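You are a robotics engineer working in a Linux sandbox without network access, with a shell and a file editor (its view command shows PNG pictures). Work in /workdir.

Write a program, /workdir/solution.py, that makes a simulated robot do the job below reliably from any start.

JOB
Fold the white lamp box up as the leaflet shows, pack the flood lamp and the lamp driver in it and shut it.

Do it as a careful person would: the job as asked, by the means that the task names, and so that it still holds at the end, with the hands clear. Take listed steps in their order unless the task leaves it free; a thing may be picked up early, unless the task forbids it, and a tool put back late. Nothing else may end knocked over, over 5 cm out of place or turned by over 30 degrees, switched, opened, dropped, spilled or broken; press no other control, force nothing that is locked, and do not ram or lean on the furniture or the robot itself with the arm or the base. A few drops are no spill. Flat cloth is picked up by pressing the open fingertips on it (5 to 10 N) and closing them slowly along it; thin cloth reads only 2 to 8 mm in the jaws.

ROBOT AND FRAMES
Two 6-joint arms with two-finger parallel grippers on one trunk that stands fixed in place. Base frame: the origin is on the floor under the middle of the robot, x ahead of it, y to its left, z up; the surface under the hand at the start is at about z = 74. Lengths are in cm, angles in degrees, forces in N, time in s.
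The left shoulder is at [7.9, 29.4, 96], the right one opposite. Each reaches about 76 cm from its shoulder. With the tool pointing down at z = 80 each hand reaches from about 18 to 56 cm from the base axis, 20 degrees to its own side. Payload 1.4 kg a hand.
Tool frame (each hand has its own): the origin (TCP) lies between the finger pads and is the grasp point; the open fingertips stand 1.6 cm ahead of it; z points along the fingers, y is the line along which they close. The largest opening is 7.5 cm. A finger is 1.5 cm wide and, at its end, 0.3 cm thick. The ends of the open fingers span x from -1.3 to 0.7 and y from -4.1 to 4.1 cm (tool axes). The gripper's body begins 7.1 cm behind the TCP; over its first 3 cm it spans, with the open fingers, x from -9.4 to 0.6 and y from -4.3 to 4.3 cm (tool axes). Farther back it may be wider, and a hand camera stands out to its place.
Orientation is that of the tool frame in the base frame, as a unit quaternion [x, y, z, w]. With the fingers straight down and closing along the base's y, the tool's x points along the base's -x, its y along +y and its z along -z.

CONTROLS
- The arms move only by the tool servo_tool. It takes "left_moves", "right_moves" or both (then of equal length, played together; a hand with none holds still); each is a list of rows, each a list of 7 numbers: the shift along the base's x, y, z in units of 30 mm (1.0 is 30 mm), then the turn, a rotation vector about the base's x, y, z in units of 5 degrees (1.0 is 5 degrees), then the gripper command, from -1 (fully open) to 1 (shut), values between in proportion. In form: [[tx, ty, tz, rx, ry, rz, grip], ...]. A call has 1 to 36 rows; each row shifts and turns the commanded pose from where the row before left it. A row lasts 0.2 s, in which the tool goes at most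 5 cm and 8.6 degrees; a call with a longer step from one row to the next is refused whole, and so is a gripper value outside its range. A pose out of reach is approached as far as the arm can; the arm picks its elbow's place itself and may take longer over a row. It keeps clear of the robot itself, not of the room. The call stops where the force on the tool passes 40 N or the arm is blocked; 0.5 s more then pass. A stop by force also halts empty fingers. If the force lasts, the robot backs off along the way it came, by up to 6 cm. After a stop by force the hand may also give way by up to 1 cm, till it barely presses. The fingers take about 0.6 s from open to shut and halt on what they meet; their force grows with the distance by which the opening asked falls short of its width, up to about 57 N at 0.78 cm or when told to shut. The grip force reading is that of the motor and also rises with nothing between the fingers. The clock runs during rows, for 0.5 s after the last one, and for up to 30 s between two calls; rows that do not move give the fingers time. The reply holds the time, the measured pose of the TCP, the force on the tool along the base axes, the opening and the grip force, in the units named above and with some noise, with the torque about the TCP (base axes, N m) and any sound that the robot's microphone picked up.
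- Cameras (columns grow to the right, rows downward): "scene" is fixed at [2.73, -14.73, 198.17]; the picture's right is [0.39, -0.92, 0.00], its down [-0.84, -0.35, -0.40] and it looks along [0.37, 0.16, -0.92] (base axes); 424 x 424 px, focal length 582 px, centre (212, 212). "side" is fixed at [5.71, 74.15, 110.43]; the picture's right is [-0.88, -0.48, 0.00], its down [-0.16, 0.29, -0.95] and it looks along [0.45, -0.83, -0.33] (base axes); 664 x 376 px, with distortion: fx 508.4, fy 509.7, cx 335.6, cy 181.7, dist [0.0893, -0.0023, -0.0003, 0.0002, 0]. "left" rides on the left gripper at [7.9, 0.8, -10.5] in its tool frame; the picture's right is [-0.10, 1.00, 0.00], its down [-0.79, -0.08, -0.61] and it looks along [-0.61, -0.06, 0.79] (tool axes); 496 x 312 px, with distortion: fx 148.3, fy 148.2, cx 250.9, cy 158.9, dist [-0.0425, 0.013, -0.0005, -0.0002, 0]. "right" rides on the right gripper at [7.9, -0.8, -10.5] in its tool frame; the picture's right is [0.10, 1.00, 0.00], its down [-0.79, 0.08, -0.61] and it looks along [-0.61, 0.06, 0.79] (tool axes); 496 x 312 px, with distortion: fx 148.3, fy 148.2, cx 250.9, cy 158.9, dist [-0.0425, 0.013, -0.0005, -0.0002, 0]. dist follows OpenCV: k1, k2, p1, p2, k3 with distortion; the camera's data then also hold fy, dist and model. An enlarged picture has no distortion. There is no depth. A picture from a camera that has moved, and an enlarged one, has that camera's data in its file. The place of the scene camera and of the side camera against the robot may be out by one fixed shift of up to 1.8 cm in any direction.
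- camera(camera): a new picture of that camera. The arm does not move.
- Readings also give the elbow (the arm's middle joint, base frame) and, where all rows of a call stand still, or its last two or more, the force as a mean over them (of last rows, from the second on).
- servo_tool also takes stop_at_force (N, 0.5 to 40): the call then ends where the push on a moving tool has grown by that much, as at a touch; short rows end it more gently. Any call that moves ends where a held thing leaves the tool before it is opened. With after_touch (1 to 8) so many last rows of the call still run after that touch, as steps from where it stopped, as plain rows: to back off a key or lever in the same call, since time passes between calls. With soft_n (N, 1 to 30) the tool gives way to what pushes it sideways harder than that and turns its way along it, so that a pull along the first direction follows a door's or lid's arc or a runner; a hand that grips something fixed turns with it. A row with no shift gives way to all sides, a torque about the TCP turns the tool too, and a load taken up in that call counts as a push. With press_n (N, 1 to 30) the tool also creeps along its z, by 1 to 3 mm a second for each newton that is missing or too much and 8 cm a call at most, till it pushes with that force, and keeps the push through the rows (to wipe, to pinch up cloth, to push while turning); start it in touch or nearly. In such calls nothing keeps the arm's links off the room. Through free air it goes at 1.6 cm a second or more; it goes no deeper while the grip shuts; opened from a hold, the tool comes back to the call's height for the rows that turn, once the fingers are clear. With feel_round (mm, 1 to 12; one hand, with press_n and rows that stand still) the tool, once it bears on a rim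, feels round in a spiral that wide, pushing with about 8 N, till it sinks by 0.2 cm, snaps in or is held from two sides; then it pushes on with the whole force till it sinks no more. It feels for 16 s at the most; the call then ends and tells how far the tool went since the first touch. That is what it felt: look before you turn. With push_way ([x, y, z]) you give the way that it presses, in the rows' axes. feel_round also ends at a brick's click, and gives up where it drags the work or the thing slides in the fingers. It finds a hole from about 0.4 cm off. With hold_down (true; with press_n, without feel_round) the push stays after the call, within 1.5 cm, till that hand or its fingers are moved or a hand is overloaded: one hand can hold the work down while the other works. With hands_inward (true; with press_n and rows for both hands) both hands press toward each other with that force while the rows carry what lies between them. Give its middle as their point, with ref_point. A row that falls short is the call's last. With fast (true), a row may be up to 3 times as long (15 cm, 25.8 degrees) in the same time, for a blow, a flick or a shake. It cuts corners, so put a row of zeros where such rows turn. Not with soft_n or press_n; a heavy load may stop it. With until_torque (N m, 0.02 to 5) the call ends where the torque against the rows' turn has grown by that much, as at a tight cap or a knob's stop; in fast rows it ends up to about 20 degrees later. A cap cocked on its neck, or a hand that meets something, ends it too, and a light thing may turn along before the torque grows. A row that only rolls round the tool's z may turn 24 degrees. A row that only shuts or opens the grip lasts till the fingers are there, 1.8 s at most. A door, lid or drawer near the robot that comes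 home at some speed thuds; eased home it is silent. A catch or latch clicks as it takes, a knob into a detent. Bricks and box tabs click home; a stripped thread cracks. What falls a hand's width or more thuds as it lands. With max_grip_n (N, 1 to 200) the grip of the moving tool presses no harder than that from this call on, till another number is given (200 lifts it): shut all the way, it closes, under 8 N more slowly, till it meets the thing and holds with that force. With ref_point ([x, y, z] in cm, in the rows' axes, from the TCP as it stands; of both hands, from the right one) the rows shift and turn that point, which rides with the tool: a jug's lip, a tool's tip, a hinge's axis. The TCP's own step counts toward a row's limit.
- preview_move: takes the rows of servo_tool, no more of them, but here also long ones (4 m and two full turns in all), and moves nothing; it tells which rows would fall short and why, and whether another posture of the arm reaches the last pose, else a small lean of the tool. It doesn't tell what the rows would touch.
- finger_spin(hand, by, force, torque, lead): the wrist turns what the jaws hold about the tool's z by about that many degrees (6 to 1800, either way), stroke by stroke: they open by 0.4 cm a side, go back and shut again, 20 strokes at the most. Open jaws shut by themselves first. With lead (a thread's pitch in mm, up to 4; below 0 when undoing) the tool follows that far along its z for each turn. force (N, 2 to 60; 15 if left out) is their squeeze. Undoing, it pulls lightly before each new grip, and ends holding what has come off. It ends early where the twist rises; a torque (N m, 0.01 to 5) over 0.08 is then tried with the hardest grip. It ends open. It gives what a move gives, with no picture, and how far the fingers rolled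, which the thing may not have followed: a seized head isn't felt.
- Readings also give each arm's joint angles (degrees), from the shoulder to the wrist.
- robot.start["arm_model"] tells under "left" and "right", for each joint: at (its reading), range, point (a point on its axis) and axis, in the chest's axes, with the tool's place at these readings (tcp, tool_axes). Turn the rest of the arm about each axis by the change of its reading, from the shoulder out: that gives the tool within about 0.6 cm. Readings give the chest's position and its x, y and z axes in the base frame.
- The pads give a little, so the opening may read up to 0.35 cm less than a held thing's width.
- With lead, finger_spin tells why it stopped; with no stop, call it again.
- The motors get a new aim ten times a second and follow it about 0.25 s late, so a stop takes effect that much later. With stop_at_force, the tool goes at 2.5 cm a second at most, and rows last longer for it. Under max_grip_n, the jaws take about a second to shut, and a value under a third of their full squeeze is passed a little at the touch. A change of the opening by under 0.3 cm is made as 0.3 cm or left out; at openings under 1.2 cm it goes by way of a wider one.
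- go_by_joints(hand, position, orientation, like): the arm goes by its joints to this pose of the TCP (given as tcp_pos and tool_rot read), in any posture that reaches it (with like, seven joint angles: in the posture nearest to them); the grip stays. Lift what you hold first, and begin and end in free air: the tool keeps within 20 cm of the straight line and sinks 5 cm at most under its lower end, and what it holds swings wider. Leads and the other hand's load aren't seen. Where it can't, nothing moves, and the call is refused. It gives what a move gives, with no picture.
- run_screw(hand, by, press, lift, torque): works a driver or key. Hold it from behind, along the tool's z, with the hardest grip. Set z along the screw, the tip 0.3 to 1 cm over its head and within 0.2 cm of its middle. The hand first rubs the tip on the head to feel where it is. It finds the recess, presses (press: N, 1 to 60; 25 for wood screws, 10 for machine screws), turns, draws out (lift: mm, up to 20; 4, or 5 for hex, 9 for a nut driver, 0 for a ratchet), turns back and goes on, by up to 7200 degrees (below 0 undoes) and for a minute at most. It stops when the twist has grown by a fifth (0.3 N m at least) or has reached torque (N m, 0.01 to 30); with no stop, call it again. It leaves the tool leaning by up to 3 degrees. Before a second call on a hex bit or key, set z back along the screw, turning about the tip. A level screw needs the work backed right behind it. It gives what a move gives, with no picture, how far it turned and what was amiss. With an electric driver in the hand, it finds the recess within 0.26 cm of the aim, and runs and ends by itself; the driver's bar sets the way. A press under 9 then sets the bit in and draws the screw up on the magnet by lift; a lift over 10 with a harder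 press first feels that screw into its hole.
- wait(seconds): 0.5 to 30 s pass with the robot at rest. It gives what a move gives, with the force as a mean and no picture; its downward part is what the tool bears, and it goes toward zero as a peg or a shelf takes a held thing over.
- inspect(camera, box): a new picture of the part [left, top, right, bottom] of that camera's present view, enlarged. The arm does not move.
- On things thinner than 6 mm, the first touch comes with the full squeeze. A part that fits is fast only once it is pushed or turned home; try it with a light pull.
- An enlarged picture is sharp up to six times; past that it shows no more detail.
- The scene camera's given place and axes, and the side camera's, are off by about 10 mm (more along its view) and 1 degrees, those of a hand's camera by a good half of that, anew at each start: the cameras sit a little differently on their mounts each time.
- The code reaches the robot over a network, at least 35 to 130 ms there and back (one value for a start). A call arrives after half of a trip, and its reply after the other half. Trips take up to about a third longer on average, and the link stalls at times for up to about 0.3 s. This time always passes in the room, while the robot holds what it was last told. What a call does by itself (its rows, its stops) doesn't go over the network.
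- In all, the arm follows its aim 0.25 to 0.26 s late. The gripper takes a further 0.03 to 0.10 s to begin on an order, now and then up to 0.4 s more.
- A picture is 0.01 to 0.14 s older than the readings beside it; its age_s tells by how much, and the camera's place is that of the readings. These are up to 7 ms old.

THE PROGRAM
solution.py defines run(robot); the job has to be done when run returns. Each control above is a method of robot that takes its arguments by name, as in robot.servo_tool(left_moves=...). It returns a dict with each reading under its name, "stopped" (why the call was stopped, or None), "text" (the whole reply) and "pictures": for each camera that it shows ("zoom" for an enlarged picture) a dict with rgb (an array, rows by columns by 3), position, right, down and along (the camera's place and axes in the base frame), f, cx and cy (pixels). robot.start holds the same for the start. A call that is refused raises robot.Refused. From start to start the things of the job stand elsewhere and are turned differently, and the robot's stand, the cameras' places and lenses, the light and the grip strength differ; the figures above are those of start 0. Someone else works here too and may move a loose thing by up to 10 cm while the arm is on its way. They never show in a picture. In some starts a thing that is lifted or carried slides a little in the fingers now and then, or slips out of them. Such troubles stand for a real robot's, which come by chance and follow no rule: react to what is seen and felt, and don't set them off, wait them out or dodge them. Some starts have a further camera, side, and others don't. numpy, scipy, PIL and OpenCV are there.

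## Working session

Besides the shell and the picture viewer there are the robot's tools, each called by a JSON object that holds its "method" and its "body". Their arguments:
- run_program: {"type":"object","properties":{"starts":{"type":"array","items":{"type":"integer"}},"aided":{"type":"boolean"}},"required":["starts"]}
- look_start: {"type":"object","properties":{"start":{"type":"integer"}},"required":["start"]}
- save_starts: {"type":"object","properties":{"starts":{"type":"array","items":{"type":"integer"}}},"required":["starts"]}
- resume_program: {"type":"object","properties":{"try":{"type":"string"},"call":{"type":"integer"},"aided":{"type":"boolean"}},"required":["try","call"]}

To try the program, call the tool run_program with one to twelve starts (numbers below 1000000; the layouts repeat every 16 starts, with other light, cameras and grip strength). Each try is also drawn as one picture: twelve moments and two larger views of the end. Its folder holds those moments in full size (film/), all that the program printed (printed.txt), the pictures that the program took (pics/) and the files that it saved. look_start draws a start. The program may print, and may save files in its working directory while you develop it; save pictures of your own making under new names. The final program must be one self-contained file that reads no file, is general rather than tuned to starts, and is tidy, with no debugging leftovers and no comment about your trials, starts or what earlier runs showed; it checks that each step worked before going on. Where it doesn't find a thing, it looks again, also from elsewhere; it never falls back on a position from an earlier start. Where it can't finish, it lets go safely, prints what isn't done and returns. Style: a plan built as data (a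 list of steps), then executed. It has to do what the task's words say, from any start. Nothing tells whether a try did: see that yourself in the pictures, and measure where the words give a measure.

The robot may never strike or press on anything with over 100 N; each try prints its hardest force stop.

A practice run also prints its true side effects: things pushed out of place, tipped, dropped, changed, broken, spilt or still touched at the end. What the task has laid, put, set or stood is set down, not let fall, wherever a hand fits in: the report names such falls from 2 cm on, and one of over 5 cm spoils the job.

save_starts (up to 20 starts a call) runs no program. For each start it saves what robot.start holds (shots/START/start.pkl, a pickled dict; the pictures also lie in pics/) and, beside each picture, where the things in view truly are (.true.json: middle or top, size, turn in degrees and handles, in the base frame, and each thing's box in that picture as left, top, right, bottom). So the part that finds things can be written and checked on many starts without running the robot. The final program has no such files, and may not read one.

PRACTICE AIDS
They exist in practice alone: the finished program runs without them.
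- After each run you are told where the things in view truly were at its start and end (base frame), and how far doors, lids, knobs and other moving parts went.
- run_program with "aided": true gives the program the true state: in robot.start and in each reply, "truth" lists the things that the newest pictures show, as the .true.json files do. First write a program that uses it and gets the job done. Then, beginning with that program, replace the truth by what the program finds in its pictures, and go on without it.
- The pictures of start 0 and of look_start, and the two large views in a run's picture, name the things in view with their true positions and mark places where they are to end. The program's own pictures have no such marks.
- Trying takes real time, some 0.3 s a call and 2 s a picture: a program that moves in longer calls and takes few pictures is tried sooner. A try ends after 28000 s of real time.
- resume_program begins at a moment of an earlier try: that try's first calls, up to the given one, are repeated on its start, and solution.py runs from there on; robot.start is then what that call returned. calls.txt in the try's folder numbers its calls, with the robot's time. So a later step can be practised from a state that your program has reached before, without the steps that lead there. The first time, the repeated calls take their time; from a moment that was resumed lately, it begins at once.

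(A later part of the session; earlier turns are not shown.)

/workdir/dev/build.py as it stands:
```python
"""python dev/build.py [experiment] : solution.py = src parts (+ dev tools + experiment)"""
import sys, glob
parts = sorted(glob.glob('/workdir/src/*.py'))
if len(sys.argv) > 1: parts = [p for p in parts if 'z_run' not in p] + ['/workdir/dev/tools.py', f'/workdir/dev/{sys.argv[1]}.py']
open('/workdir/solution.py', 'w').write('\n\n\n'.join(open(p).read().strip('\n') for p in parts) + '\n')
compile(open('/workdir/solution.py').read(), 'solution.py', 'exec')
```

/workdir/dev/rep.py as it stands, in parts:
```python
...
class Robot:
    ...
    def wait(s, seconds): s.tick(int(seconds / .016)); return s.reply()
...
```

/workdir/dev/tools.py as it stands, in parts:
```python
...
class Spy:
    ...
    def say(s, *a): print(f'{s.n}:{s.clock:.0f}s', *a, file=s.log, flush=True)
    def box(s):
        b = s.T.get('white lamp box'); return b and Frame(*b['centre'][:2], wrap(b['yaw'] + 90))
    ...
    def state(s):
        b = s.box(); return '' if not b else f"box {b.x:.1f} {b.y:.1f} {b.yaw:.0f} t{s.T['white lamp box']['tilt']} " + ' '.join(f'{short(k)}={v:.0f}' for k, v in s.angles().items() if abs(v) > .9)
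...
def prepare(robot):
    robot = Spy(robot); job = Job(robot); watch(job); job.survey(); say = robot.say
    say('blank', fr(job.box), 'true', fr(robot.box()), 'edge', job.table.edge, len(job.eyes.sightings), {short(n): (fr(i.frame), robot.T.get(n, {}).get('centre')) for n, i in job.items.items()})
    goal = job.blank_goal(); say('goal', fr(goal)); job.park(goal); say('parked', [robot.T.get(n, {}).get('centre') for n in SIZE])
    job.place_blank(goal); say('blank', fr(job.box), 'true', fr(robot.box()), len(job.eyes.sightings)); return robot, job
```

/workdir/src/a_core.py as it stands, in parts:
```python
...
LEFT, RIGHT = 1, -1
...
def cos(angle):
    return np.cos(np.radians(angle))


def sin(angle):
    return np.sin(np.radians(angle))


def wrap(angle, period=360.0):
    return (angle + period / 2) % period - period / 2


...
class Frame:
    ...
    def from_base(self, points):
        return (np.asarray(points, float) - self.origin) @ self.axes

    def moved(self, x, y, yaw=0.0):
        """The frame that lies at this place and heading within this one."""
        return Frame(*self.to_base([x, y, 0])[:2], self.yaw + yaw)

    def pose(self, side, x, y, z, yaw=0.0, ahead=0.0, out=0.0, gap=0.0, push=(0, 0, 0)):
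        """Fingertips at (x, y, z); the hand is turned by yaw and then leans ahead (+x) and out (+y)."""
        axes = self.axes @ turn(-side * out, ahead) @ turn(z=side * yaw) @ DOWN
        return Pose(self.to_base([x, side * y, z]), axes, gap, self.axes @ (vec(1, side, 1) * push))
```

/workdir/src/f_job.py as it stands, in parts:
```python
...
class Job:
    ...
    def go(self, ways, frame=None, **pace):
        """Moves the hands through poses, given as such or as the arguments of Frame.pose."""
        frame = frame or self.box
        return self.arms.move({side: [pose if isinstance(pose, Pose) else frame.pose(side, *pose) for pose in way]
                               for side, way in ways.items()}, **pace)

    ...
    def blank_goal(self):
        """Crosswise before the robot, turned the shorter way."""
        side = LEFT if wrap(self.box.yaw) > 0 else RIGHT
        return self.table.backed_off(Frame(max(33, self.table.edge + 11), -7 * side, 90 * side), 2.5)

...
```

```bash
cd /workdir && for s in 6 13 14; do echo == $s; grep -B4 "FRONT\|BACK" runs/017_start$s/log.txt | grep -v "^--" | cut -c1-170; grep "TEXT\|blank" runs/017_start$s/log.txt | cut -c1-200; done
```

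```text
== 6
36:52s   r[-12.6  -2.3   1.2]e[-0.2  0.   0.2]F[ 0 -1  1] box 33.5 -7.6 87 t0 
37:55s   r[-10.9  -2.6  -0.1]e[ 0.2  0.7 -0.1]F[-2 -8  6] box 33.5 -7.6 87 t0 
38:57s   r[-9.4 -2.7  3.9]e[0.2 0.7 0.1]F[ 0 -7  3] box 33.5 -7.6 87 t0 front=40
40:58s   r[-14.1  -2.1   4.8]e[-0.4  0.1 -0.1]F[2 1 0] box 33.5 -7.6 87 t0 front=15
40:58s FRONT {'lean': -2, 'push': 8, 'keep': 8} box 33.5 -7.6 87 t0 front=15
44:65s   l[28.   0.2  0.8]e[-0.2 -0.2 -0.2]F[-1  0  1] box 33.5 -7.6 87 t0 front=15
45:68s   l[27.  -0.1 -0.3]e[ 0.1 -0.2 -0.3]F[-1 12  5] box 33.5 -7.6 87 t0 front=15
46:70s   l[25.6 -0.2  3.4]e[ 0.2 -0.2  0.1]F[1 7 4] box 33.5 -7.6 87 t0 front=15 tuck=40
48:72s   l[30.   0.4  3.8]e[-0.4  0.2 -0.5]F[1 0 0] box 33.5 -7.6 87 t0 front=15 tuck=17
48:72s BACK {'lean': -2, 'push': 9, 'keep': 9} box 33.5 -7.6 87 t0 front=15 tuck=17
12:11s blank (35.7,-8.9,11.8) true (36.3,-8.8,12.0) edge 18.0 7 {'ld': ('(42.1,-39.7,33.2)', [42.7, -39.7, 74.9]), 'fl': ('(44.8,28.2,145.2)', [45.5, 28.2, 75.2])}
22:33s   TEXT stopped in row 8 (left hand): the force on the tool passed its limit at 40 N (the readings are from after the stop); the commanded pose is now the measured one
29:43s   TEXT stopped in row 4 (left hand): the force on the tool passed its limit at 40 N (the readings are from after the stop); the commanded pose is now the measured one
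33:46s blank (32.7,-7.8,86.3) true (33.5,-7.6,87.0) 13
== 13
31:41s   l[-12.7   2.4   1.2]e[-0.1  0.1  0.2]F[1 0 1] box 34.2 6.1 -89 t0 
32:43s   l[-11.4   2.7  -0.4]e[ 0.2 -0.2 -0.4]F[-1  6  2] box 34.2 6.1 -89 t0 
33:45s   l[-10.    2.7   3.6]e[ 0.2 -0.1 -0. ]F[1 4 0] box 34.2 6.1 -89 t0 front=38
35:46s   l[-14.2   2.7   4.5]e[ 0.2  0.1 -0.1]F[1 0 0] box 34.2 6.1 -89 t0 front=13
35:46s FRONT {'lean': -7, 'push': 5, 'keep': 5} box 34.2 6.1 -89 t0 front=13
39:53s   r[28.3 -0.3  0.9]e[-0.3 -0.1 -0.1]F[0 0 0] box 34.2 6.1 -89 t0 front=13
40:56s   r[27.3  0.2 -0.2]e[ 0.2 -0.1 -0.2]F[-2 -4  3] box 34.2 6.1 -89 t0 front=13
41:58s   r[25.1  0.3  8.8]e[0.3 0.  0.1]F[ 0 -1  0] box 34.2 6.1 -89 t0 front=13 back=11 lid=9 tuck=3
43:59s   r[29.4 -0.1  9.8]e[-0.1 -0.2  0.1]F[1 0 1] box 34.2 6.1 -89 t0 front=13 lid=-2 tuck=1
43:59s BACK {'lean': -7, 'push': 3, 'keep': 2} box 34.2 6.1 -89 t0 front=13 lid=-2 tuck=1
44:61s   r[28.1 -0.3  1.5]e[-0.3  0.   0.5]F[1 0 0] box 34.2 6.1 -89 t0 front=13 lid=-2 tuck=1
45:64s   r[26.8  0.2 -0.1]e[ 0.2  0.3 -0.1]F[ -2 -13   3] box 34.2 6.1 -89 t0 front=13 lid=-2 tuck=1
46:66s   r[24.8  0.2  4.3]e[0.2 1.1 0.8]F[-1 -8  6] box 34.2 6.1 -89 t0 front=13 tuck=51
48:67s   r[29.8 -0.1  4.5]e[-0.1 -0.   0.1]F[1 1 0] box 34.2 6.1 -89 t0 front=13 tuck=25
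48:67s BACK {'lean': 2, 'push': 11, 'keep': 11, 'unload': (2, -1), 'step': 3} box 34.2 6.1 -89 t0 front=13 tuck=25
12:10s blank (42.2,-16.9,-76.0) true (43.1,-17.1,-76.0) edge 22.0 7 {'fl': ('(35.1,22.6,55.8)', [36.1, 21.7, 75.2])}
28:35s blank (33.1,6.3,-89.8) true (34.2,6.1,-89.0) 9
== 14
40:53s   l[-12.5   2.3   1.1]e[-0.2 -0.1  0.1]F[0 0 1] box 33.3 6.5 -89 t0 
41:56s   l[-11.1   2.7  -0.4]e[ 0.2 -0.5 -0.4]F[-2  9  3] box 33.3 6.5 -89 t0 
42:58s   l[-6.5  3.2  4. ]e[ 0.8 -3.6  0.5]F[ 0  0 -1] box 33.3 6.4 -89 t0 front=4
44:59s   l[-14.2   2.2   4.3]e[-0.3  0.1 -0.2]F[1 0 0] box 33.3 6.4 -89 t0 front=4
44:59s FRONT {'lean': 2, 'push': 8, 'keep': 8, 'unload': (2, -1), 'step': 3} box 33.3 6.4 -89 t0 front=4
45:60s   l[-12.6   2.3   1. ]e[-0.2  0.   0. ]F[0 0 1] box 33.3 6.4 -89 t0 front=4
46:63s   l[-11.1   2.7  -0.4]e[ 0.3 -0.4 -0.4]F[-2  9  2] box 33.3 6.4 -89 t0 front=4
47:65s   l[-9.1  2.8  3.9]e[ 0.4 -1.   0.3]F[-1  4  3] box 33.3 6.4 -89 t0 front=49
49:67s   l[-14.3   2.3   4.5]e[-0.2  0.2 -0. ]F[ 2 -1  0] box 33.3 6.4 -89 t0 front=20
49:67s FRONT {'lean': -2, 'push': 8, 'keep': 8} box 33.3 6.4 -89 t0 front=20
53:74s   r[28.1 -0.2  0.9]e[-0.2  0.  -0.1]F[-1  0  1] box 33.3 6.4 -89 t0 front=20
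54:77s   r[26.7  0.1 -0.1]e[ 0.1  0.4 -0.1]F[ -1 -12   7] box 33.3 6.4 -89 t0 front=20
55:79s   r[21.3  0.1  4.1]e[-0.1  4.6  0.6]F[ 0  1 -1] box 33.3 6.4 -89 t0 front=20 tuck=10
57:80s   r[29.9 -0.3  4.4]e[-0.3 -0.1 -0.1]F[ 2  0 -1] box 33.3 6.4 -89 t0 front=20 tuck=10
57:80s BACK {'lean': 2, 'push': 11, 'keep': 11, 'unload': (2, -1), 'step': 3} box 33.3 6.4 -89 t0 front=20 tuck=10
12:10s blank (36.7,-0.2,-32.5) true (36.7,-0.6,-34.0) edge 22.0 7 {'ld': ('(36.1,-27.6,-12.2)', [35.5, -28.2, 74.9]), 'fl': ('(47.7,22.8,68.3)', [47.8, 21.9, 75.2])}
37:48s blank (33.0,6.8,-87.9) true (33.3,6.5,-89.0) 9
```

```bash
cd /workdir
sed -i 's/return self.table.backed_off(Frame(max(33, self.table.edge + 11), -7 \* side, 90 \* side), 2.5)/return self.table.backed_off(Frame(max(34, self.table.edge + 12), -5 * side, 60 * side), 2.5)/' src/f_job.py
cat > dev/e13.py <<'EOF'
exec_hold = None
def hold(job, W, side, x, y, F=15, out=22):
    P = lambda z, f=0: W.pose(side, x, y, z, 0, 0, out, 0, (0, 0, -f))
    job.go({side: [P(9), P(1)], -side: [W.pose(-side, x, 17, 9)]}); job.go({side: [P(.15), P(.15, F)]}, step=.35)
def flick(job, W, side, x, edge, radius, angles, push=7, lean=-5):
    def P(y, z, py=0, pz=0, out=lean): return W.pose(side, x, y, z, 0, 0, out, 0, (0, -py, -pz))
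    e = edge + .3
    job.go({side: [P(e + 1, 5), P(e + 1, 1)]}); job.go({side: [P(e + 1, 0), P(e + 1, 0, 0, 5), P(e, 0, push, 5)]}, step=.35)
    z = W.from_base(job.arms[side].pose().tip)[2]
    job.go({side: [P(e, z, push, N) for N in (3.5, 2, .5, -1)] + [P(e + radius * (cos(a) - 1), z + radius * sin(a), np.interp(a, (20, 70), (push, 1))) for a in angles]}, step=2)
def run(robot):
    robot, job = prepare(robot); say = robot.say
    s = LEFT if wrap(job.box.yaw) > 0 else RIGHT; W = job.box.moved(0, 0, -90 * s); f = -s
    hold(job, W, s, 1, 3.5, out=30)
    flick(job, W, f, 2.5, 11.27, 6.2, (10, 20, 30, 45, 60)); say('FLICK', robot.state())
    def at(a, r=4.5, out=25): return (2.5, 5.1 + r * cos(a) + .35 * sin(a), r * sin(a) - .35 * cos(a), 0, 0, out)
    job.go({f: [(2.5, 14, 5, 0, 0, 45), at(25, out=50)]}, W); say('REST', robot.state())
    last = 25
    for a in (75, 90, 105, 105, 120, 135):
        job.go({f: [at(b, out=np.interp(b, (30, 90), (50, 25))) for b in np.linspace(last, a, 5)]}, W, step=2); say('AT', a, robot.state())
        if a == 105 and last > 55: job.robot.wait(seconds=5); say('HELD', robot.state())
        last = a * .5; job.go({f: [at(b, out=np.interp(b, (30, 90), (50, 25))) for b in np.linspace(a, last, 3)]}, W); say('REST', robot.state())
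        last += 5
    job.robot.wait(seconds=10); say('LATER', robot.state())
    job.go({f: [(2.5, 11, 8, 0, 0, 15), (2.5, 2, 8.5, 0, 0, 10), (2.5, 2, 4.6, 0, 0, 10), (2.5, 8.3, 4.6, 0, 0, 10)]}, W, step=2); say('BACKAT', robot.state())
    job.go({f: [(2.5, 4, 4.6, 0, 0, 10), (2.5, 4, 9, 0, 0, 10), (2.5, 18, 9, 0, 0, 0)]}, W, step=2); say('REST', robot.state())
    job.go({s: [(1, 3.5, 10, 0, 0, 30)]}, W); hold(job, W, f, 0, -0.5, out=22)
    flick(job, W, s, 0, 26.85, 5.6, (10, 20, 30, 45, 60, 70), push=9); say('TUCK', robot.state())
    job.go({s: [(0, 28, 5, 0, 0, 30), (0, 26, 1.8, 0, 0, 50), (0, 23.3, 1.0, 0, 0, 50)]}, W); say('UNDER', robot.state())
    for w in ([(0, 22.5, 5, 0, 0, 50), (0, 20.5, 9, 0, 0, 50)], [(0, 15, 11.5, 0, 0, 45)], [(0, 8, 9, 0, 0, 40)], [(0, 5.4, 4.6, 0, 0, 35)], [(0, 3.6, 4.3, 0, 0, 35)], [(0, 12, 4.3, 0, 0, 50)]):
        job.go({s: w}, W, step=2); say('BACK', robot.state())
EOF
python dev/build.py e13
```

```text
(no output)
```

{"method": "run_program", "body": {"starts": [9,15], "aided": true}}

```text
start 9: the program ran to its end; ended at 116 s after 61 calls; force stops 1, the hardest at 40 N; side effects: sales box is still touched; picture: runs/018_start9/film.png
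truly, at the start (base frame, cm): white lamp box middle [35.3, -16.3, 74.1], turned -21.0 degrees; flood lamp middle [30.5, 33.3, 75.2], turned 168.0 degrees; white lamp box inside top [35.4, -15.9, 74.2], turned -21.0 degrees; lamp driver middle [45.9, -33.2, 74.9], turned 118.0 degrees; white lamp box right front ear middle [42.2, -27.6, 74.1], turned to -0.0 degrees (shut 90.0, open 0.0); white lamp box front wall middle [32.3, -23.9, 74.1], turned to 0.0 degrees (shut 90.0, open 0.0); white lamp box right outer wall middle [46.2, -20.6, 74.1], turned to -0.0 degrees (shut 90.0, open 0.0); white lamp box right wall top middle [49.3, -21.8, 74.1], turned to -0.0 degrees (shut 90.0, open 0.0); white lamp box right inner wall middle [52.3, -23.0, 74.1], turned to -0.0 degrees (shut 90.0, open 0.0); white lamp box right back ear middle [48.1, -12.7, 74.1], turned to 0.0 degrees (shut 90.0, open 0.0); white lamp box left lid wing middle [31.9, 2.6, 74.1], turned to 0.0 degrees (shut 90.0, open 0.0); white lamp box back wall middle [38.3, -8.6, 74.1], turned to -0.0 degrees (shut 90.0, open 0.0); white lamp box left front ear middle [22.5, -19.9, 74.1], turned to -0.0 degrees (shut 90.0, open 0.0); white lamp box left back ear middle [28.4, -4.9, 74.1], turned to 0.0 degrees (shut 90.0, open 0.0); white lamp box left outer wall middle [24.4, -12.0, 74.1], turned to -0.0 degrees (shut 90.0, open 0.0); white lamp box lid middle [41.2, -1.1, 74.1], turned to -0.0 degrees (shut 90.0, open 0.0)
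truly, at the end (base frame, cm): white lamp box middle [35.7, -6.0, 74.1], turned -27.0 degrees; flood lamp middle [30.5, 33.3, 75.2], turned 168.0 degrees; white lamp box inside top [35.9, -5.6, 74.2], turned -27.0 degrees; lamp driver middle [45.9, -33.2, 74.9], turned 118.0 degrees; white lamp box lid middle [43.1, 8.5, 74.1], turned to -0.2 degrees (shut 90.0, open 0.0); white lamp box back wall middle [39.4, 1.3, 74.1], turned to 0.1 degrees (shut 90.0, open 0.0); white lamp box front wall middle [32.0, -13.3, 74.2], turned to 2.7 degrees (shut 90.0, open 0.0); white lamp box left lid wing middle [34.1, 13.2, 74.1], turned to 0.1 degrees (shut 90.0, open 0.0); white lamp box right outer wall middle [46.1, -11.3, 74.1], turned to 0.0 degrees (shut 90.0, open 0.0); white lamp box tuck flap middle [46.6, 15.5, 74.1], turned to -0.0 degrees (shut 90.0, open 0.0); white lamp box left back ear middle [29.9, 6.0, 74.1], turned to 0.0 degrees (shut 90.0, open 0.0); white lamp box left outer wall middle [25.3, -0.7, 74.1], turned to 0.0 degrees (shut 90.0, open 0.0); white lamp box right lid wing middle [52.1, 4.1, 74.1], turned to 0.1 degrees (shut 90.0, open 0.0); white lamp box right front ear middle [41.5, -17.9, 74.2], turned to 0.3 degrees (shut 90.0, open 0.0); white lamp box right back ear middle [48.8, -3.6, 74.1], turned to 0.2 degrees (shut 90.0, open 0.0); white lamp box left front ear middle [22.6, -8.4, 74.2], turned to 0.1 degrees (shut 90.0, open 0.0)
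truly, parts that move: white lamp box right front ear turns from 90 (shut) to 0 (open) degrees: -0 at the start, -0 to 0.4 on the way, 0.3 at the end; white lamp box front wall turns from 90 (shut) to 0 (open) degrees: 0 at the start, -0.1 to 2.7 on the way, 2.7 at the end; white lamp box right outer wall turns from 90 (shut) to 0 (open) degrees: -0 at the start, -0 to 0.1 on the way, 0 at the end; white lamp box right wall top turns from 90 (shut) to 0 (open) degrees: -0 at the start, -0 to -0 on the way, 0 at the end; white lamp box right inner wall turns from 90 (shut) to 0 (open) degrees: -0 at the start, -0 to -0 on the way, 0 at the end; white lamp box right back ear turns from 90 (shut) to 0 (open) degrees: 0 at the start, 0 to 0.3 on the way, 0.2 at the end; white lamp box left lid wing turns from 90 (shut) to 0 (open) degrees: 0 at the start, 0 to 0.1 on the way, 0.1 at the end; white lamp box back wall turns from 90 (shut) to 0 (open) degrees: -0 at the start, -0 to 2.8 on the way, 0.1 at the end

start 15: the program ran to its end; ended at 146 s after 77 calls; force stops 3, the hardest at 40 N; side effects: sales box is still touched; picture: runs/018_start15/film.png
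truly, at the start (base frame, cm): white lamp box middle [36.9, -1.8, 74.1], turned -116.0 degrees; flood lamp middle [42.6, 28.4, 75.2], turned -130.0 degrees; white lamp box inside top [37.3, -1.9, 74.2], turned -116.0 degrees; lamp driver middle [55.9, -32.1, 74.9], turned -120.0 degrees; white lamp box front wall middle [29.6, 1.9, 74.1], turned to 0.0 degrees (shut 90.0, open 0.0); white lamp box left front ear middle [34.5, 11.3, 74.1], turned to -0.0 degrees (shut 90.0, open 0.0); white lamp box right front ear middle [25.0, -7.7, 74.1], turned to -0.0 degrees (shut 90.0, open 0.0); white lamp box left outer wall middle [42.2, 8.7, 74.1], turned to -0.0 degrees (shut 90.0, open 0.0); white lamp box left wall top middle [43.6, 11.7, 74.1], turned to -0.0 degrees (shut 90.0, open 0.0); white lamp box left inner wall middle [45.1, 14.6, 74.1], turned to -0.0 degrees (shut 90.0, open 0.0); white lamp box right outer wall middle [31.7, -12.2, 74.1], turned to -0.0 degrees (shut 90.0, open 0.0); white lamp box back wall middle [44.3, -5.4, 74.1], turned to -0.0 degrees (shut 90.0, open 0.0); white lamp box left back ear middle [48.8, 4.1, 74.1], turned to 0.0 degrees (shut 90.0, open 0.0); white lamp box right wall top middle [30.2, -15.2, 74.1], turned to -0.0 degrees (shut 90.0, open 0.0); white lamp box right inner wall middle [28.8, -18.1, 74.1], turned to -0.0 degrees (shut 90.0, open 0.0); white lamp box right back ear middle [39.4, -14.8, 74.1], turned to 0.0 degrees (shut 90.0, open 0.0)
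truly, at the end (base frame, cm): white lamp box middle [33.4, 4.0, 74.1], turned -145.0 degrees; flood lamp middle [39.4, 32.8, 75.2], turned -90.0 degrees; white lamp box inside top [33.6, 3.7, 74.2], turned -145.0 degrees; lamp driver middle [55.9, -32.1, 74.9], turned -120.0 degrees; white lamp box front wall middle [28.7, 10.7, 74.3], turned to 4.2 degrees (shut 90.0, open 0.0); white lamp box lid middle [42.6, -9.4, 74.1], turned to -0.4 degrees (shut 90.0, open 0.0); white lamp box back wall middle [38.0, -2.8, 74.1], turned to 0.2 degrees (shut 90.0, open 0.0); white lamp box left outer wall middle [43.0, 10.6, 74.1], turned to 0.0 degrees (shut 90.0, open 0.0); white lamp box left front ear middle [37.5, 16.6, 74.3], turned to 0.1 degrees (shut 90.0, open 0.0); white lamp box left lid wing middle [50.9, -3.7, 74.1], turned to 0.1 degrees (shut 90.0, open 0.0); white lamp box right outer wall middle [23.7, -2.6, 74.1], turned to 0.1 degrees (shut 90.0, open 0.0); white lamp box tuck flap middle [47.0, -15.8, 74.1], turned to 0.7 degrees (shut 90.0, open 0.0); white lamp box right lid wing middle [34.4, -15.2, 74.1], turned to 0.1 degrees (shut 90.0, open 0.0); white lamp box right front ear middle [20.1, 4.6, 74.3], turned to 0.7 degrees (shut 90.0, open 0.0); white lamp box left back ear middle [46.6, 3.4, 74.1], turned to 0.1 degrees (shut 90.0, open 0.0); white lamp box right back ear middle [29.2, -8.6, 74.1], turned to 0.1 degrees (shut 90.0, open 0.0)
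truly, parts that move: white lamp box front wall turns from 90 (shut) to 0 (open) degrees: 0 at the start, 0 to 4.2 on the way, 4.2 at the end; white lamp box left front ear turns from 90 (shut) to 0 (open) degrees: -0 at the start, -0 to 0.1 on the way, 0.1 at the end; white lamp box right front ear turns from 90 (shut) to 0 (open) degrees: -0 at the start, -0 to 0.8 on the way, 0.7 at the end; white lamp box left outer wall turns from 90 (shut) to 0 (open) degrees: -0 at the start, -0 to -0 on the way, 0 at the end; white lamp box left wall top turns from 90 (shut) to 0 (open) degrees: -0 at the start, -0 to 0.1 on the way, 0 at the end; white lamp box left inner wall turns from 90 (shut) to 0 (open) degrees: -0 at the start, -0 to 0.1 on the way, 0.1 at the end; white lamp box right outer wall turns from 90 (shut) to 0 (open) degrees: -0 at the start, -0 to 0.1 on the way, 0.1 at the end; white lamp box back wall turns from 90 (shut) to 0 (open) degrees: -0 at the start, -0.1 to 4.1 on the way, 0.2 at the end
```

```bash
cd /workdir && for s in 9 15; do echo == $s; grep -v "^[0-9:]*s   [lr]" runs/018_start$s/log.txt | cut -c1-150; done
```

```text
== 9
12:10s blank (34.7,-16.4,68.2) true (35.3,-16.3,69.0) edge 17.0 8 {'fl': ('(30.4,33.2,-12.9)', [30.5, 33.3, 75.2])}
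12:10s goal (34.0,-5.0,60.0)
12:10s parked [[30.5, 33.3, 75.2], [45.9, -33.2, 74.9]]
15:17s   TEXT stopped in row 5 (right hand): the force on the tool passed its limit at 40 N (the readings are from after the stop); the commanded pose
26:36s blank (35.1,-5.9,62.6) true (35.7,-6.0,63.0) 12
31:48s FLICK box 35.7 -6.0 63 t0 front=3
32:51s REST box 35.7 -6.0 63 t0 front=3
33:52s AT 75 box 35.7 -6.0 63 t0 front=3
34:54s REST box 35.7 -6.0 63 t0 front=3
35:56s AT 90 box 35.7 -6.0 63 t0 front=3
36:57s REST box 35.7 -6.0 63 t0 front=3
37:59s AT 105 box 35.7 -6.0 63 t0 front=3
38:60s REST box 35.7 -6.0 63 t0 front=3
39:62s AT 105 box 35.7 -6.0 63 t0 front=3
40:67s HELD box 35.7 -6.0 63 t0 front=3
41:69s REST box 35.7 -6.0 63 t0 front=3
42:70s AT 120 box 35.7 -6.0 63 t0 front=3
43:72s REST box 35.7 -6.0 63 t0 front=3
44:74s AT 135 box 35.7 -6.0 63 t0 front=3
45:75s REST box 35.7 -6.0 63 t0 front=3
46:86s LATER box 35.7 -6.0 63 t0 front=3
47:89s BACKAT box 35.7 -6.0 63 t0 front=3
48:92s REST box 35.7 -6.0 63 t0 front=3
54:106s TUCK box 35.7 -6.0 63 t0 front=3 back=3 lid=12 tuck=9
55:108s UNDER box 35.7 -6.0 63 t0 front=3
56:109s BACK box 35.7 -6.0 63 t0 front=3
57:111s BACK box 35.7 -6.0 63 t0 front=3
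58:112s BACK box 35.7 -6.0 63 t0 front=3
59:114s BACK box 35.7 -6.0 63 t0 front=3
60:114s BACK box 35.7 -6.0 63 t0 front=3
61:116s BACK box 35.7 -6.0 63 t0 front=3
== 15
12:11s blank (37.7,-1.6,-26.1) true (36.9,-1.8,-26.0) edge 19.0 8 {'ld': ('(57.1,-31.6,59.4)', [55.9, -32.1, 74.9]), 'fl': ('(43.2,28.8,47.4)', [42.6,
12:11s goal (34.0,5.0,-60.0)
21:26s parked [[39.4, 32.8, 75.2], [55.9, -32.1, 74.9]]
24:33s   TEXT stopped in row 5 (right hand): the force on the tool passed its limit at 40 N (the readings are from after the stop); the commanded pose
31:46s   TEXT stopped in row 5 (right hand): the force on the tool passed its limit at 40 N (the readings are from after the stop); the commanded pose
32:48s   TEXT stopped in row 4 (right hand): the force on the tool passed its limit at 40 N (the readings are from after the stop); the commanded pose
42:65s blank (34.1,4.1,-55.0) true (33.3,4.0,-55.0) 14
47:78s FLICK box 33.4 4.0 -55 t0 front=4
48:80s REST box 33.4 4.0 -55 t0 front=4
49:81s AT 75 box 33.4 4.0 -55 t0 front=4
50:83s REST box 33.4 4.0 -55 t0 front=4
51:84s AT 90 box 33.4 4.0 -55 t0 front=4
52:86s REST box 33.4 4.0 -55 t0 front=4
53:88s AT 105 box 33.4 4.0 -55 t0 front=4
54:89s REST box 33.4 4.0 -55 t0 front=4
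55:91s AT 105 box 33.4 4.0 -55 t0 front=4
56:96s HELD box 33.4 4.0 -55 t0 front=4
57:98s REST box 33.4 4.0 -55 t0 front=4
58:99s AT 120 box 33.4 4.0 -55 t0 front=4
59:101s REST box 33.4 4.0 -55 t0 front=4
60:103s AT 135 box 33.4 4.0 -55 t0 front=4
61:104s REST box 33.4 4.0 -55 t0 front=4
62:115s LATER box 33.4 4.0 -55 t0 front=4
63:118s BACKAT box 33.4 4.0 -55 t0 front=4
64:122s REST box 33.4 4.0 -55 t0 front=4
70:136s TUCK box 33.4 4.0 -55 t0 front=4 back=4 lid=10 tuck=6
71:138s UNDER box 33.4 4.0 -55 t0 front=4
72:138s BACK box 33.4 4.0 -55 t0 front=4
73:139s BACK box 33.4 4.0 -55 t0 front=4
74:142s BACK box 33.4 4.0 -55 t0 front=4
75:143s BACK box 33.4 4.0 -55 t0 front=4
76:144s BACK box 33.4 4.0 -55 t0 front=4
77:146s BACK box 33.4 4.0 -55 t0 front=4
```

```bash
cd /workdir; ls; ls src dev; wc -l src/*.py
```

```text
dev
pics
runs
shots
solution.py
src
start0
dev:
base.py
build.py
ctl.py
e1.py
e10.py
e11.py
e12.py
e13.py
e2.py
e3.py
e4.py
e5.py
e6.py
e7.py
e8.py
e9.py
h.py
kin.py
mont.py
pnp.py
rep.py
tools.py
top.py
vw.py

src:
a_core.py
b_arms.py
c_model.py
d_view.py
d_witems.py
e_eyes.py
f_job.py
   90 src/a_core.py
  123 src/b_arms.py
   69 src/c_model.py
  118 src/d_view.py
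   43 src/d_witems.py
  115 src/e_eyes.py
  192 src/f_job.py
  750 total
```

```bash
cd /workdir; cat src/a_core.py src/b_arms.py
```

```text
"""Fold a roll-end mailer box, pack the flood lamp and the lamp driver in it and shut it.

Lengths are in cm and angles in degrees. The box frame has its origin under the middle of the box's
floor, x toward the lid, y toward the left side wall and z up. Hand poses are written for the left
hand and are mirrored for the right one.
"""
from typing import NamedTuple

import cv2
import numpy as np
from scipy.optimize import least_squares
from scipy.spatial.transform import Rotation

TABLE = 74.0
LEFT, RIGHT = 1, -1
NAME = {LEFT: 'left', RIGHT: 'right'}
DOWN = np.diag([-1.0, 1.0, -1.0])
TIP = np.array([0.05, 0.0, 1.6])
WIDEST = 7.5


class Trouble(Exception):
    """A step cannot be done."""


def vec(*values):
    return np.array(values, float)


def turn(x=0.0, y=0.0, z=0.0):
    """The rotation matrix of a rotation vector in degrees."""
    return Rotation.from_rotvec([x, y, z], degrees=True).as_matrix()


def turn_of(matrix):
    return Rotation.from_matrix(matrix).as_rotvec(degrees=True)


def cos(angle):
    return np.cos(np.radians(angle))


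def sin(angle):
    return np.sin(np.radians(angle))


def wrap(angle, period=360.0):
    return (angle + period / 2) % period - period / 2


def corners(xs, ys, zs):
    return np.array([(x, y, z) for x in xs for y in ys for z in zs], float)


class Pose(NamedTuple):
    """Where the fingertips are, how the hand is turned and opened, and the force with which it pushes."""
    tip: np.ndarray
    axes: np.ndarray
    gap: float = 0.0
    push: np.ndarray = np.zeros(3)

    def toward(self, other, share):
        axes = turn(*turn_of(other.axes @ self.axes.T) * share) @ self.axes
        return Pose(self.tip + (other.tip - self.tip) * share, axes, self.gap + (other.gap - self.gap) * share,
                    self.push + (other.push - self.push) * share)


class Frame:
    """A place and a heading on the table."""

    def __init__(self, x=0.0, y=0.0, yaw=0.0):
        self.x, self.y, self.yaw = float(x), float(y), float(yaw)
        self.origin, self.axes = vec(x, y, TABLE), turn(z=yaw)

    def to_base(self, points):
        return np.asarray(points, float) @ self.axes.T + self.origin

    def from_base(self, points):
        return (np.asarray(points, float) - self.origin) @ self.axes

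    def moved(self, x, y, yaw=0.0):
        """The frame that lies at this place and heading within this one."""
        return Frame(*self.to_base([x, y, 0])[:2], self.yaw + yaw)

    def pose(self, side, x, y, z, yaw=0.0, ahead=0.0, out=0.0, gap=0.0, push=(0, 0, 0)):
        """Fingertips at (x, y, z); the hand is turned by yaw and then leans ahead (+x) and out (+y)."""
        axes = self.axes @ turn(-side * out, ahead) @ turn(z=side * yaw) @ DOWN
        return Pose(self.to_base([x, side * y, z]), axes, gap, self.axes @ (vec(1, side, 1) * push))


FLANGE = np.array([4.36, 0.0, 16.64])
CAMERA_END = np.array([10.5, 0.0, -11.5])
UPPER_ARM, FOREARM, WRIST_LINK, FOREARM_BEND = 26.4, 25.22, 7.4, 13.76
JOINT_RANGE = np.array([[-148, 173], [-88, 118], [2, 175], [-88, 88], [2, 178], [-118, 118]])
STIFFNESS = np.array([80.0, 80.0, 80.0, 10.0, 10.0, 10.0])
FRICTION = np.array([0.15, 0.8, 0.6, 1.1, 0.9, 1.0])
SOFTNESS = np.array([0.2, 0.2, 0.13])


def forward(side, joints):
    """The tool's place and axes for six joint angles, and a point on and the way of each joint's axis."""
    swing = turn(z=-side * joints[0])
    base = vec(6, 30 * side, 96)
    shoulder = base + swing @ vec(2, 0, 0)
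    elbow = shoulder + swing @ turn(y=joints[1])[:, 2] * UPPER_ARM
    cuff = elbow + swing @ turn(y=joints[1] + joints[2] - FOREARM_BEND)[:, 2] * FOREARM
    link = swing @ turn(y=sum(joints[1:4]))
    wrist = cuff + link[:, 2] * WRIST_LINK
    axes = link @ turn(x=side * (90 - joints[4])) @ turn(z=-side * joints[5])
    ways = [vec(0, 0, -side), swing[:, 1], swing[:, 1], swing[:, 1], -side * link[:, 0], -side * axes[:, 2]]
    return wrist + axes @ FLANGE, axes, np.array([base, shoulder, elbow, cuff, wrist, wrist]), np.array(ways)


def inverse(side, place, axes):
    """The joint angles for a tool pose, and the margin in degrees by which the arm reaches it."""
    wrist = place - axes @ FLANGE - vec(6, 30 * side, 96)
    bearing = np.degrees(np.arctan2(wrist[1], wrist[0]))
    pitch, roll, spin = Rotation.from_matrix(turn(z=-bearing) @ axes).as_euler('YXZ', degrees=True)
    pitch %= 360
    far, high = np.hypot(*wrist[:2]) - 2 - WRIST_LINK * sin(pitch), wrist[2] - WRIST_LINK * cos(pitch)
    span = np.hypot(far, high)
    bend = np.degrees(np.arccos(np.clip((span ** 2 - UPPER_ARM ** 2 - FOREARM ** 2) / (2 * UPPER_ARM * FOREARM), -1, 1)))
    shoulder = np.degrees(np.arctan2(far, high) - np.arctan2(FOREARM * sin(bend), UPPER_ARM + FOREARM * cos(bend)))
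    elbow = bend + FOREARM_BEND
    joints = vec(-side * bearing, shoulder, elbow, pitch - shoulder - elbow, 90 - side * roll, -side * spin)
    margin = min(np.min(joints - JOINT_RANGE[:, 0]), np.min(JOINT_RANGE[:, 1] - joints), 4 * (UPPER_ARM + FOREARM - span))
    return joints, margin


class Arm:
    """One soft arm. It turns a wanted pose into a command that allows for joint errors, friction and load."""

    def __init__(self, side, reading):
        self.side, self.name = side, NAME[side]
        self.errors = np.zeros(6)
        self.note(reading)
        self.aim = self.pose()
        self.rest()

    def note(self, reading):
        self.place = vec(*reading[self.name + '_tcp_pos'])
        self.axes = Rotation.from_quat(reading[self.name + '_tool_rot']).as_matrix()
        self.joints = inverse(self.side, self.place, self.axes)[0]
        self.gap, self.force = reading[self.name + '_finger_gap'], vec(*reading[self.name + '_wrist_force'])

    def pose(self):
        place, axes = forward(self.side, self.joints + self.errors)[:2]
        return Pose(place + axes @ TIP, axes, self.gap)

    def rest(self):
        """After a stop the robot's command is the measured pose."""
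        self.aim = self.pose()._replace(gap=self.aim.gap)
        self.command, self.wanted, self.lead = (self.place, self.axes), self.joints, np.zeros(6)

    def correct(self, errors):
        """Takes over new joint errors, without moving."""
        place, axes = forward(self.side, self.joints_for(self.aim)[0] + errors)[:2]
        self.errors, self.aim = errors, self.aim._replace(tip=place + axes @ TIP, axes=axes)

    def joints_for(self, pose):
        joints, margin = inverse(self.side, pose.tip - pose.axes @ TIP, pose.axes)
        return joints - self.errors, margin

    def allows(self, pose):
        """Whether the arm reaches this pose with its wrist and its camera clear of the robot's trunk."""
        wrist, camera = (pose.tip + pose.axes @ (point - TIP) for point in (-FLANGE, CAMERA_END))
        return wrist[0] > 23 and (camera[0] > 16.5 or camera[2] > 92) and self.joints_for(pose)[1] > 3

    def give(self, joints, push):
        """How far the joints give way when the fingertips push with this force."""
        place, axes, points, ways = forward(self.side, joints)
        return np.degrees(np.cross(ways, place + axes @ TIP - points) @ push / 100 / STIFFNESS)

    def row(self, pose):
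        joints = self.joints_for(pose)[0]
        wanted = joints + self.give(joints, pose.push)
        self.lead = np.clip(self.lead + 4 * (wanted - self.wanted), -FRICTION, FRICTION)
        place, axes = forward(self.side, wanted + self.lead)[:2]
        shift, rotation = place - self.command[0], turn_of(axes @ self.command[1].T)
        self.aim, self.wanted, self.command = pose, wanted, (place, axes)
        return [float(v) for v in (*shift / 3, *rotation / 5, np.clip(1 - 2 * pose.gap / WIDEST, -1, 1))]


class Arms(dict):
    """Both arms, by side."""

    def __init__(self, robot):
        super().__init__({side: Arm(side, robot.start) for side in NAME})
        self.robot, self.reading = robot, robot.start

    def move(self, ways, step=3.5, swing=7.0):
        """ways: for each side a list of poses. The hands pass their n-th poses together."""
        paths = {side: [self[side].aim] for side in ways}
        for k in range(max(map(len, ways.values()))):
            legs = {side: (paths[side][-1], way[min(k, len(way) - 1)]) for side, way in ways.items()}
            count = int(np.ceil(max(max(np.linalg.norm(b.tip - a.tip + (b.push - a.push) * SOFTNESS) / step,
                                        np.linalg.norm(turn_of(b.axes @ a.axes.T)) / swing, 0.1) for a, b in legs.values())))
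            for side, (a, b) in legs.items():
                paths[side] += [a.toward(b, n / count) for n in range(1, count + 1)]
        for first in range(1, len(next(iter(paths.values()))), 36):
            rows = {NAME[side] + '_moves': [self[side].row(pose) for pose in path[first:first + 36]] for side, path in paths.items()}
            every = np.array(sum(rows.values(), []))
            long_rows = np.linalg.norm(every[:, :3], axis=1).max() > 1.65 or np.linalg.norm(every[:, 3:6], axis=1).max() > 1.7
            self.reading = self.robot.servo_tool(**rows, **({'fast': True} if long_rows else {}))
            for arm in self.values():
                arm.note(self.reading)
            if self.reading['stopped'] or 'out of reach' in self.reading['text']:
                for side in ways:
                    self[side].rest()
                return False
        return True
```

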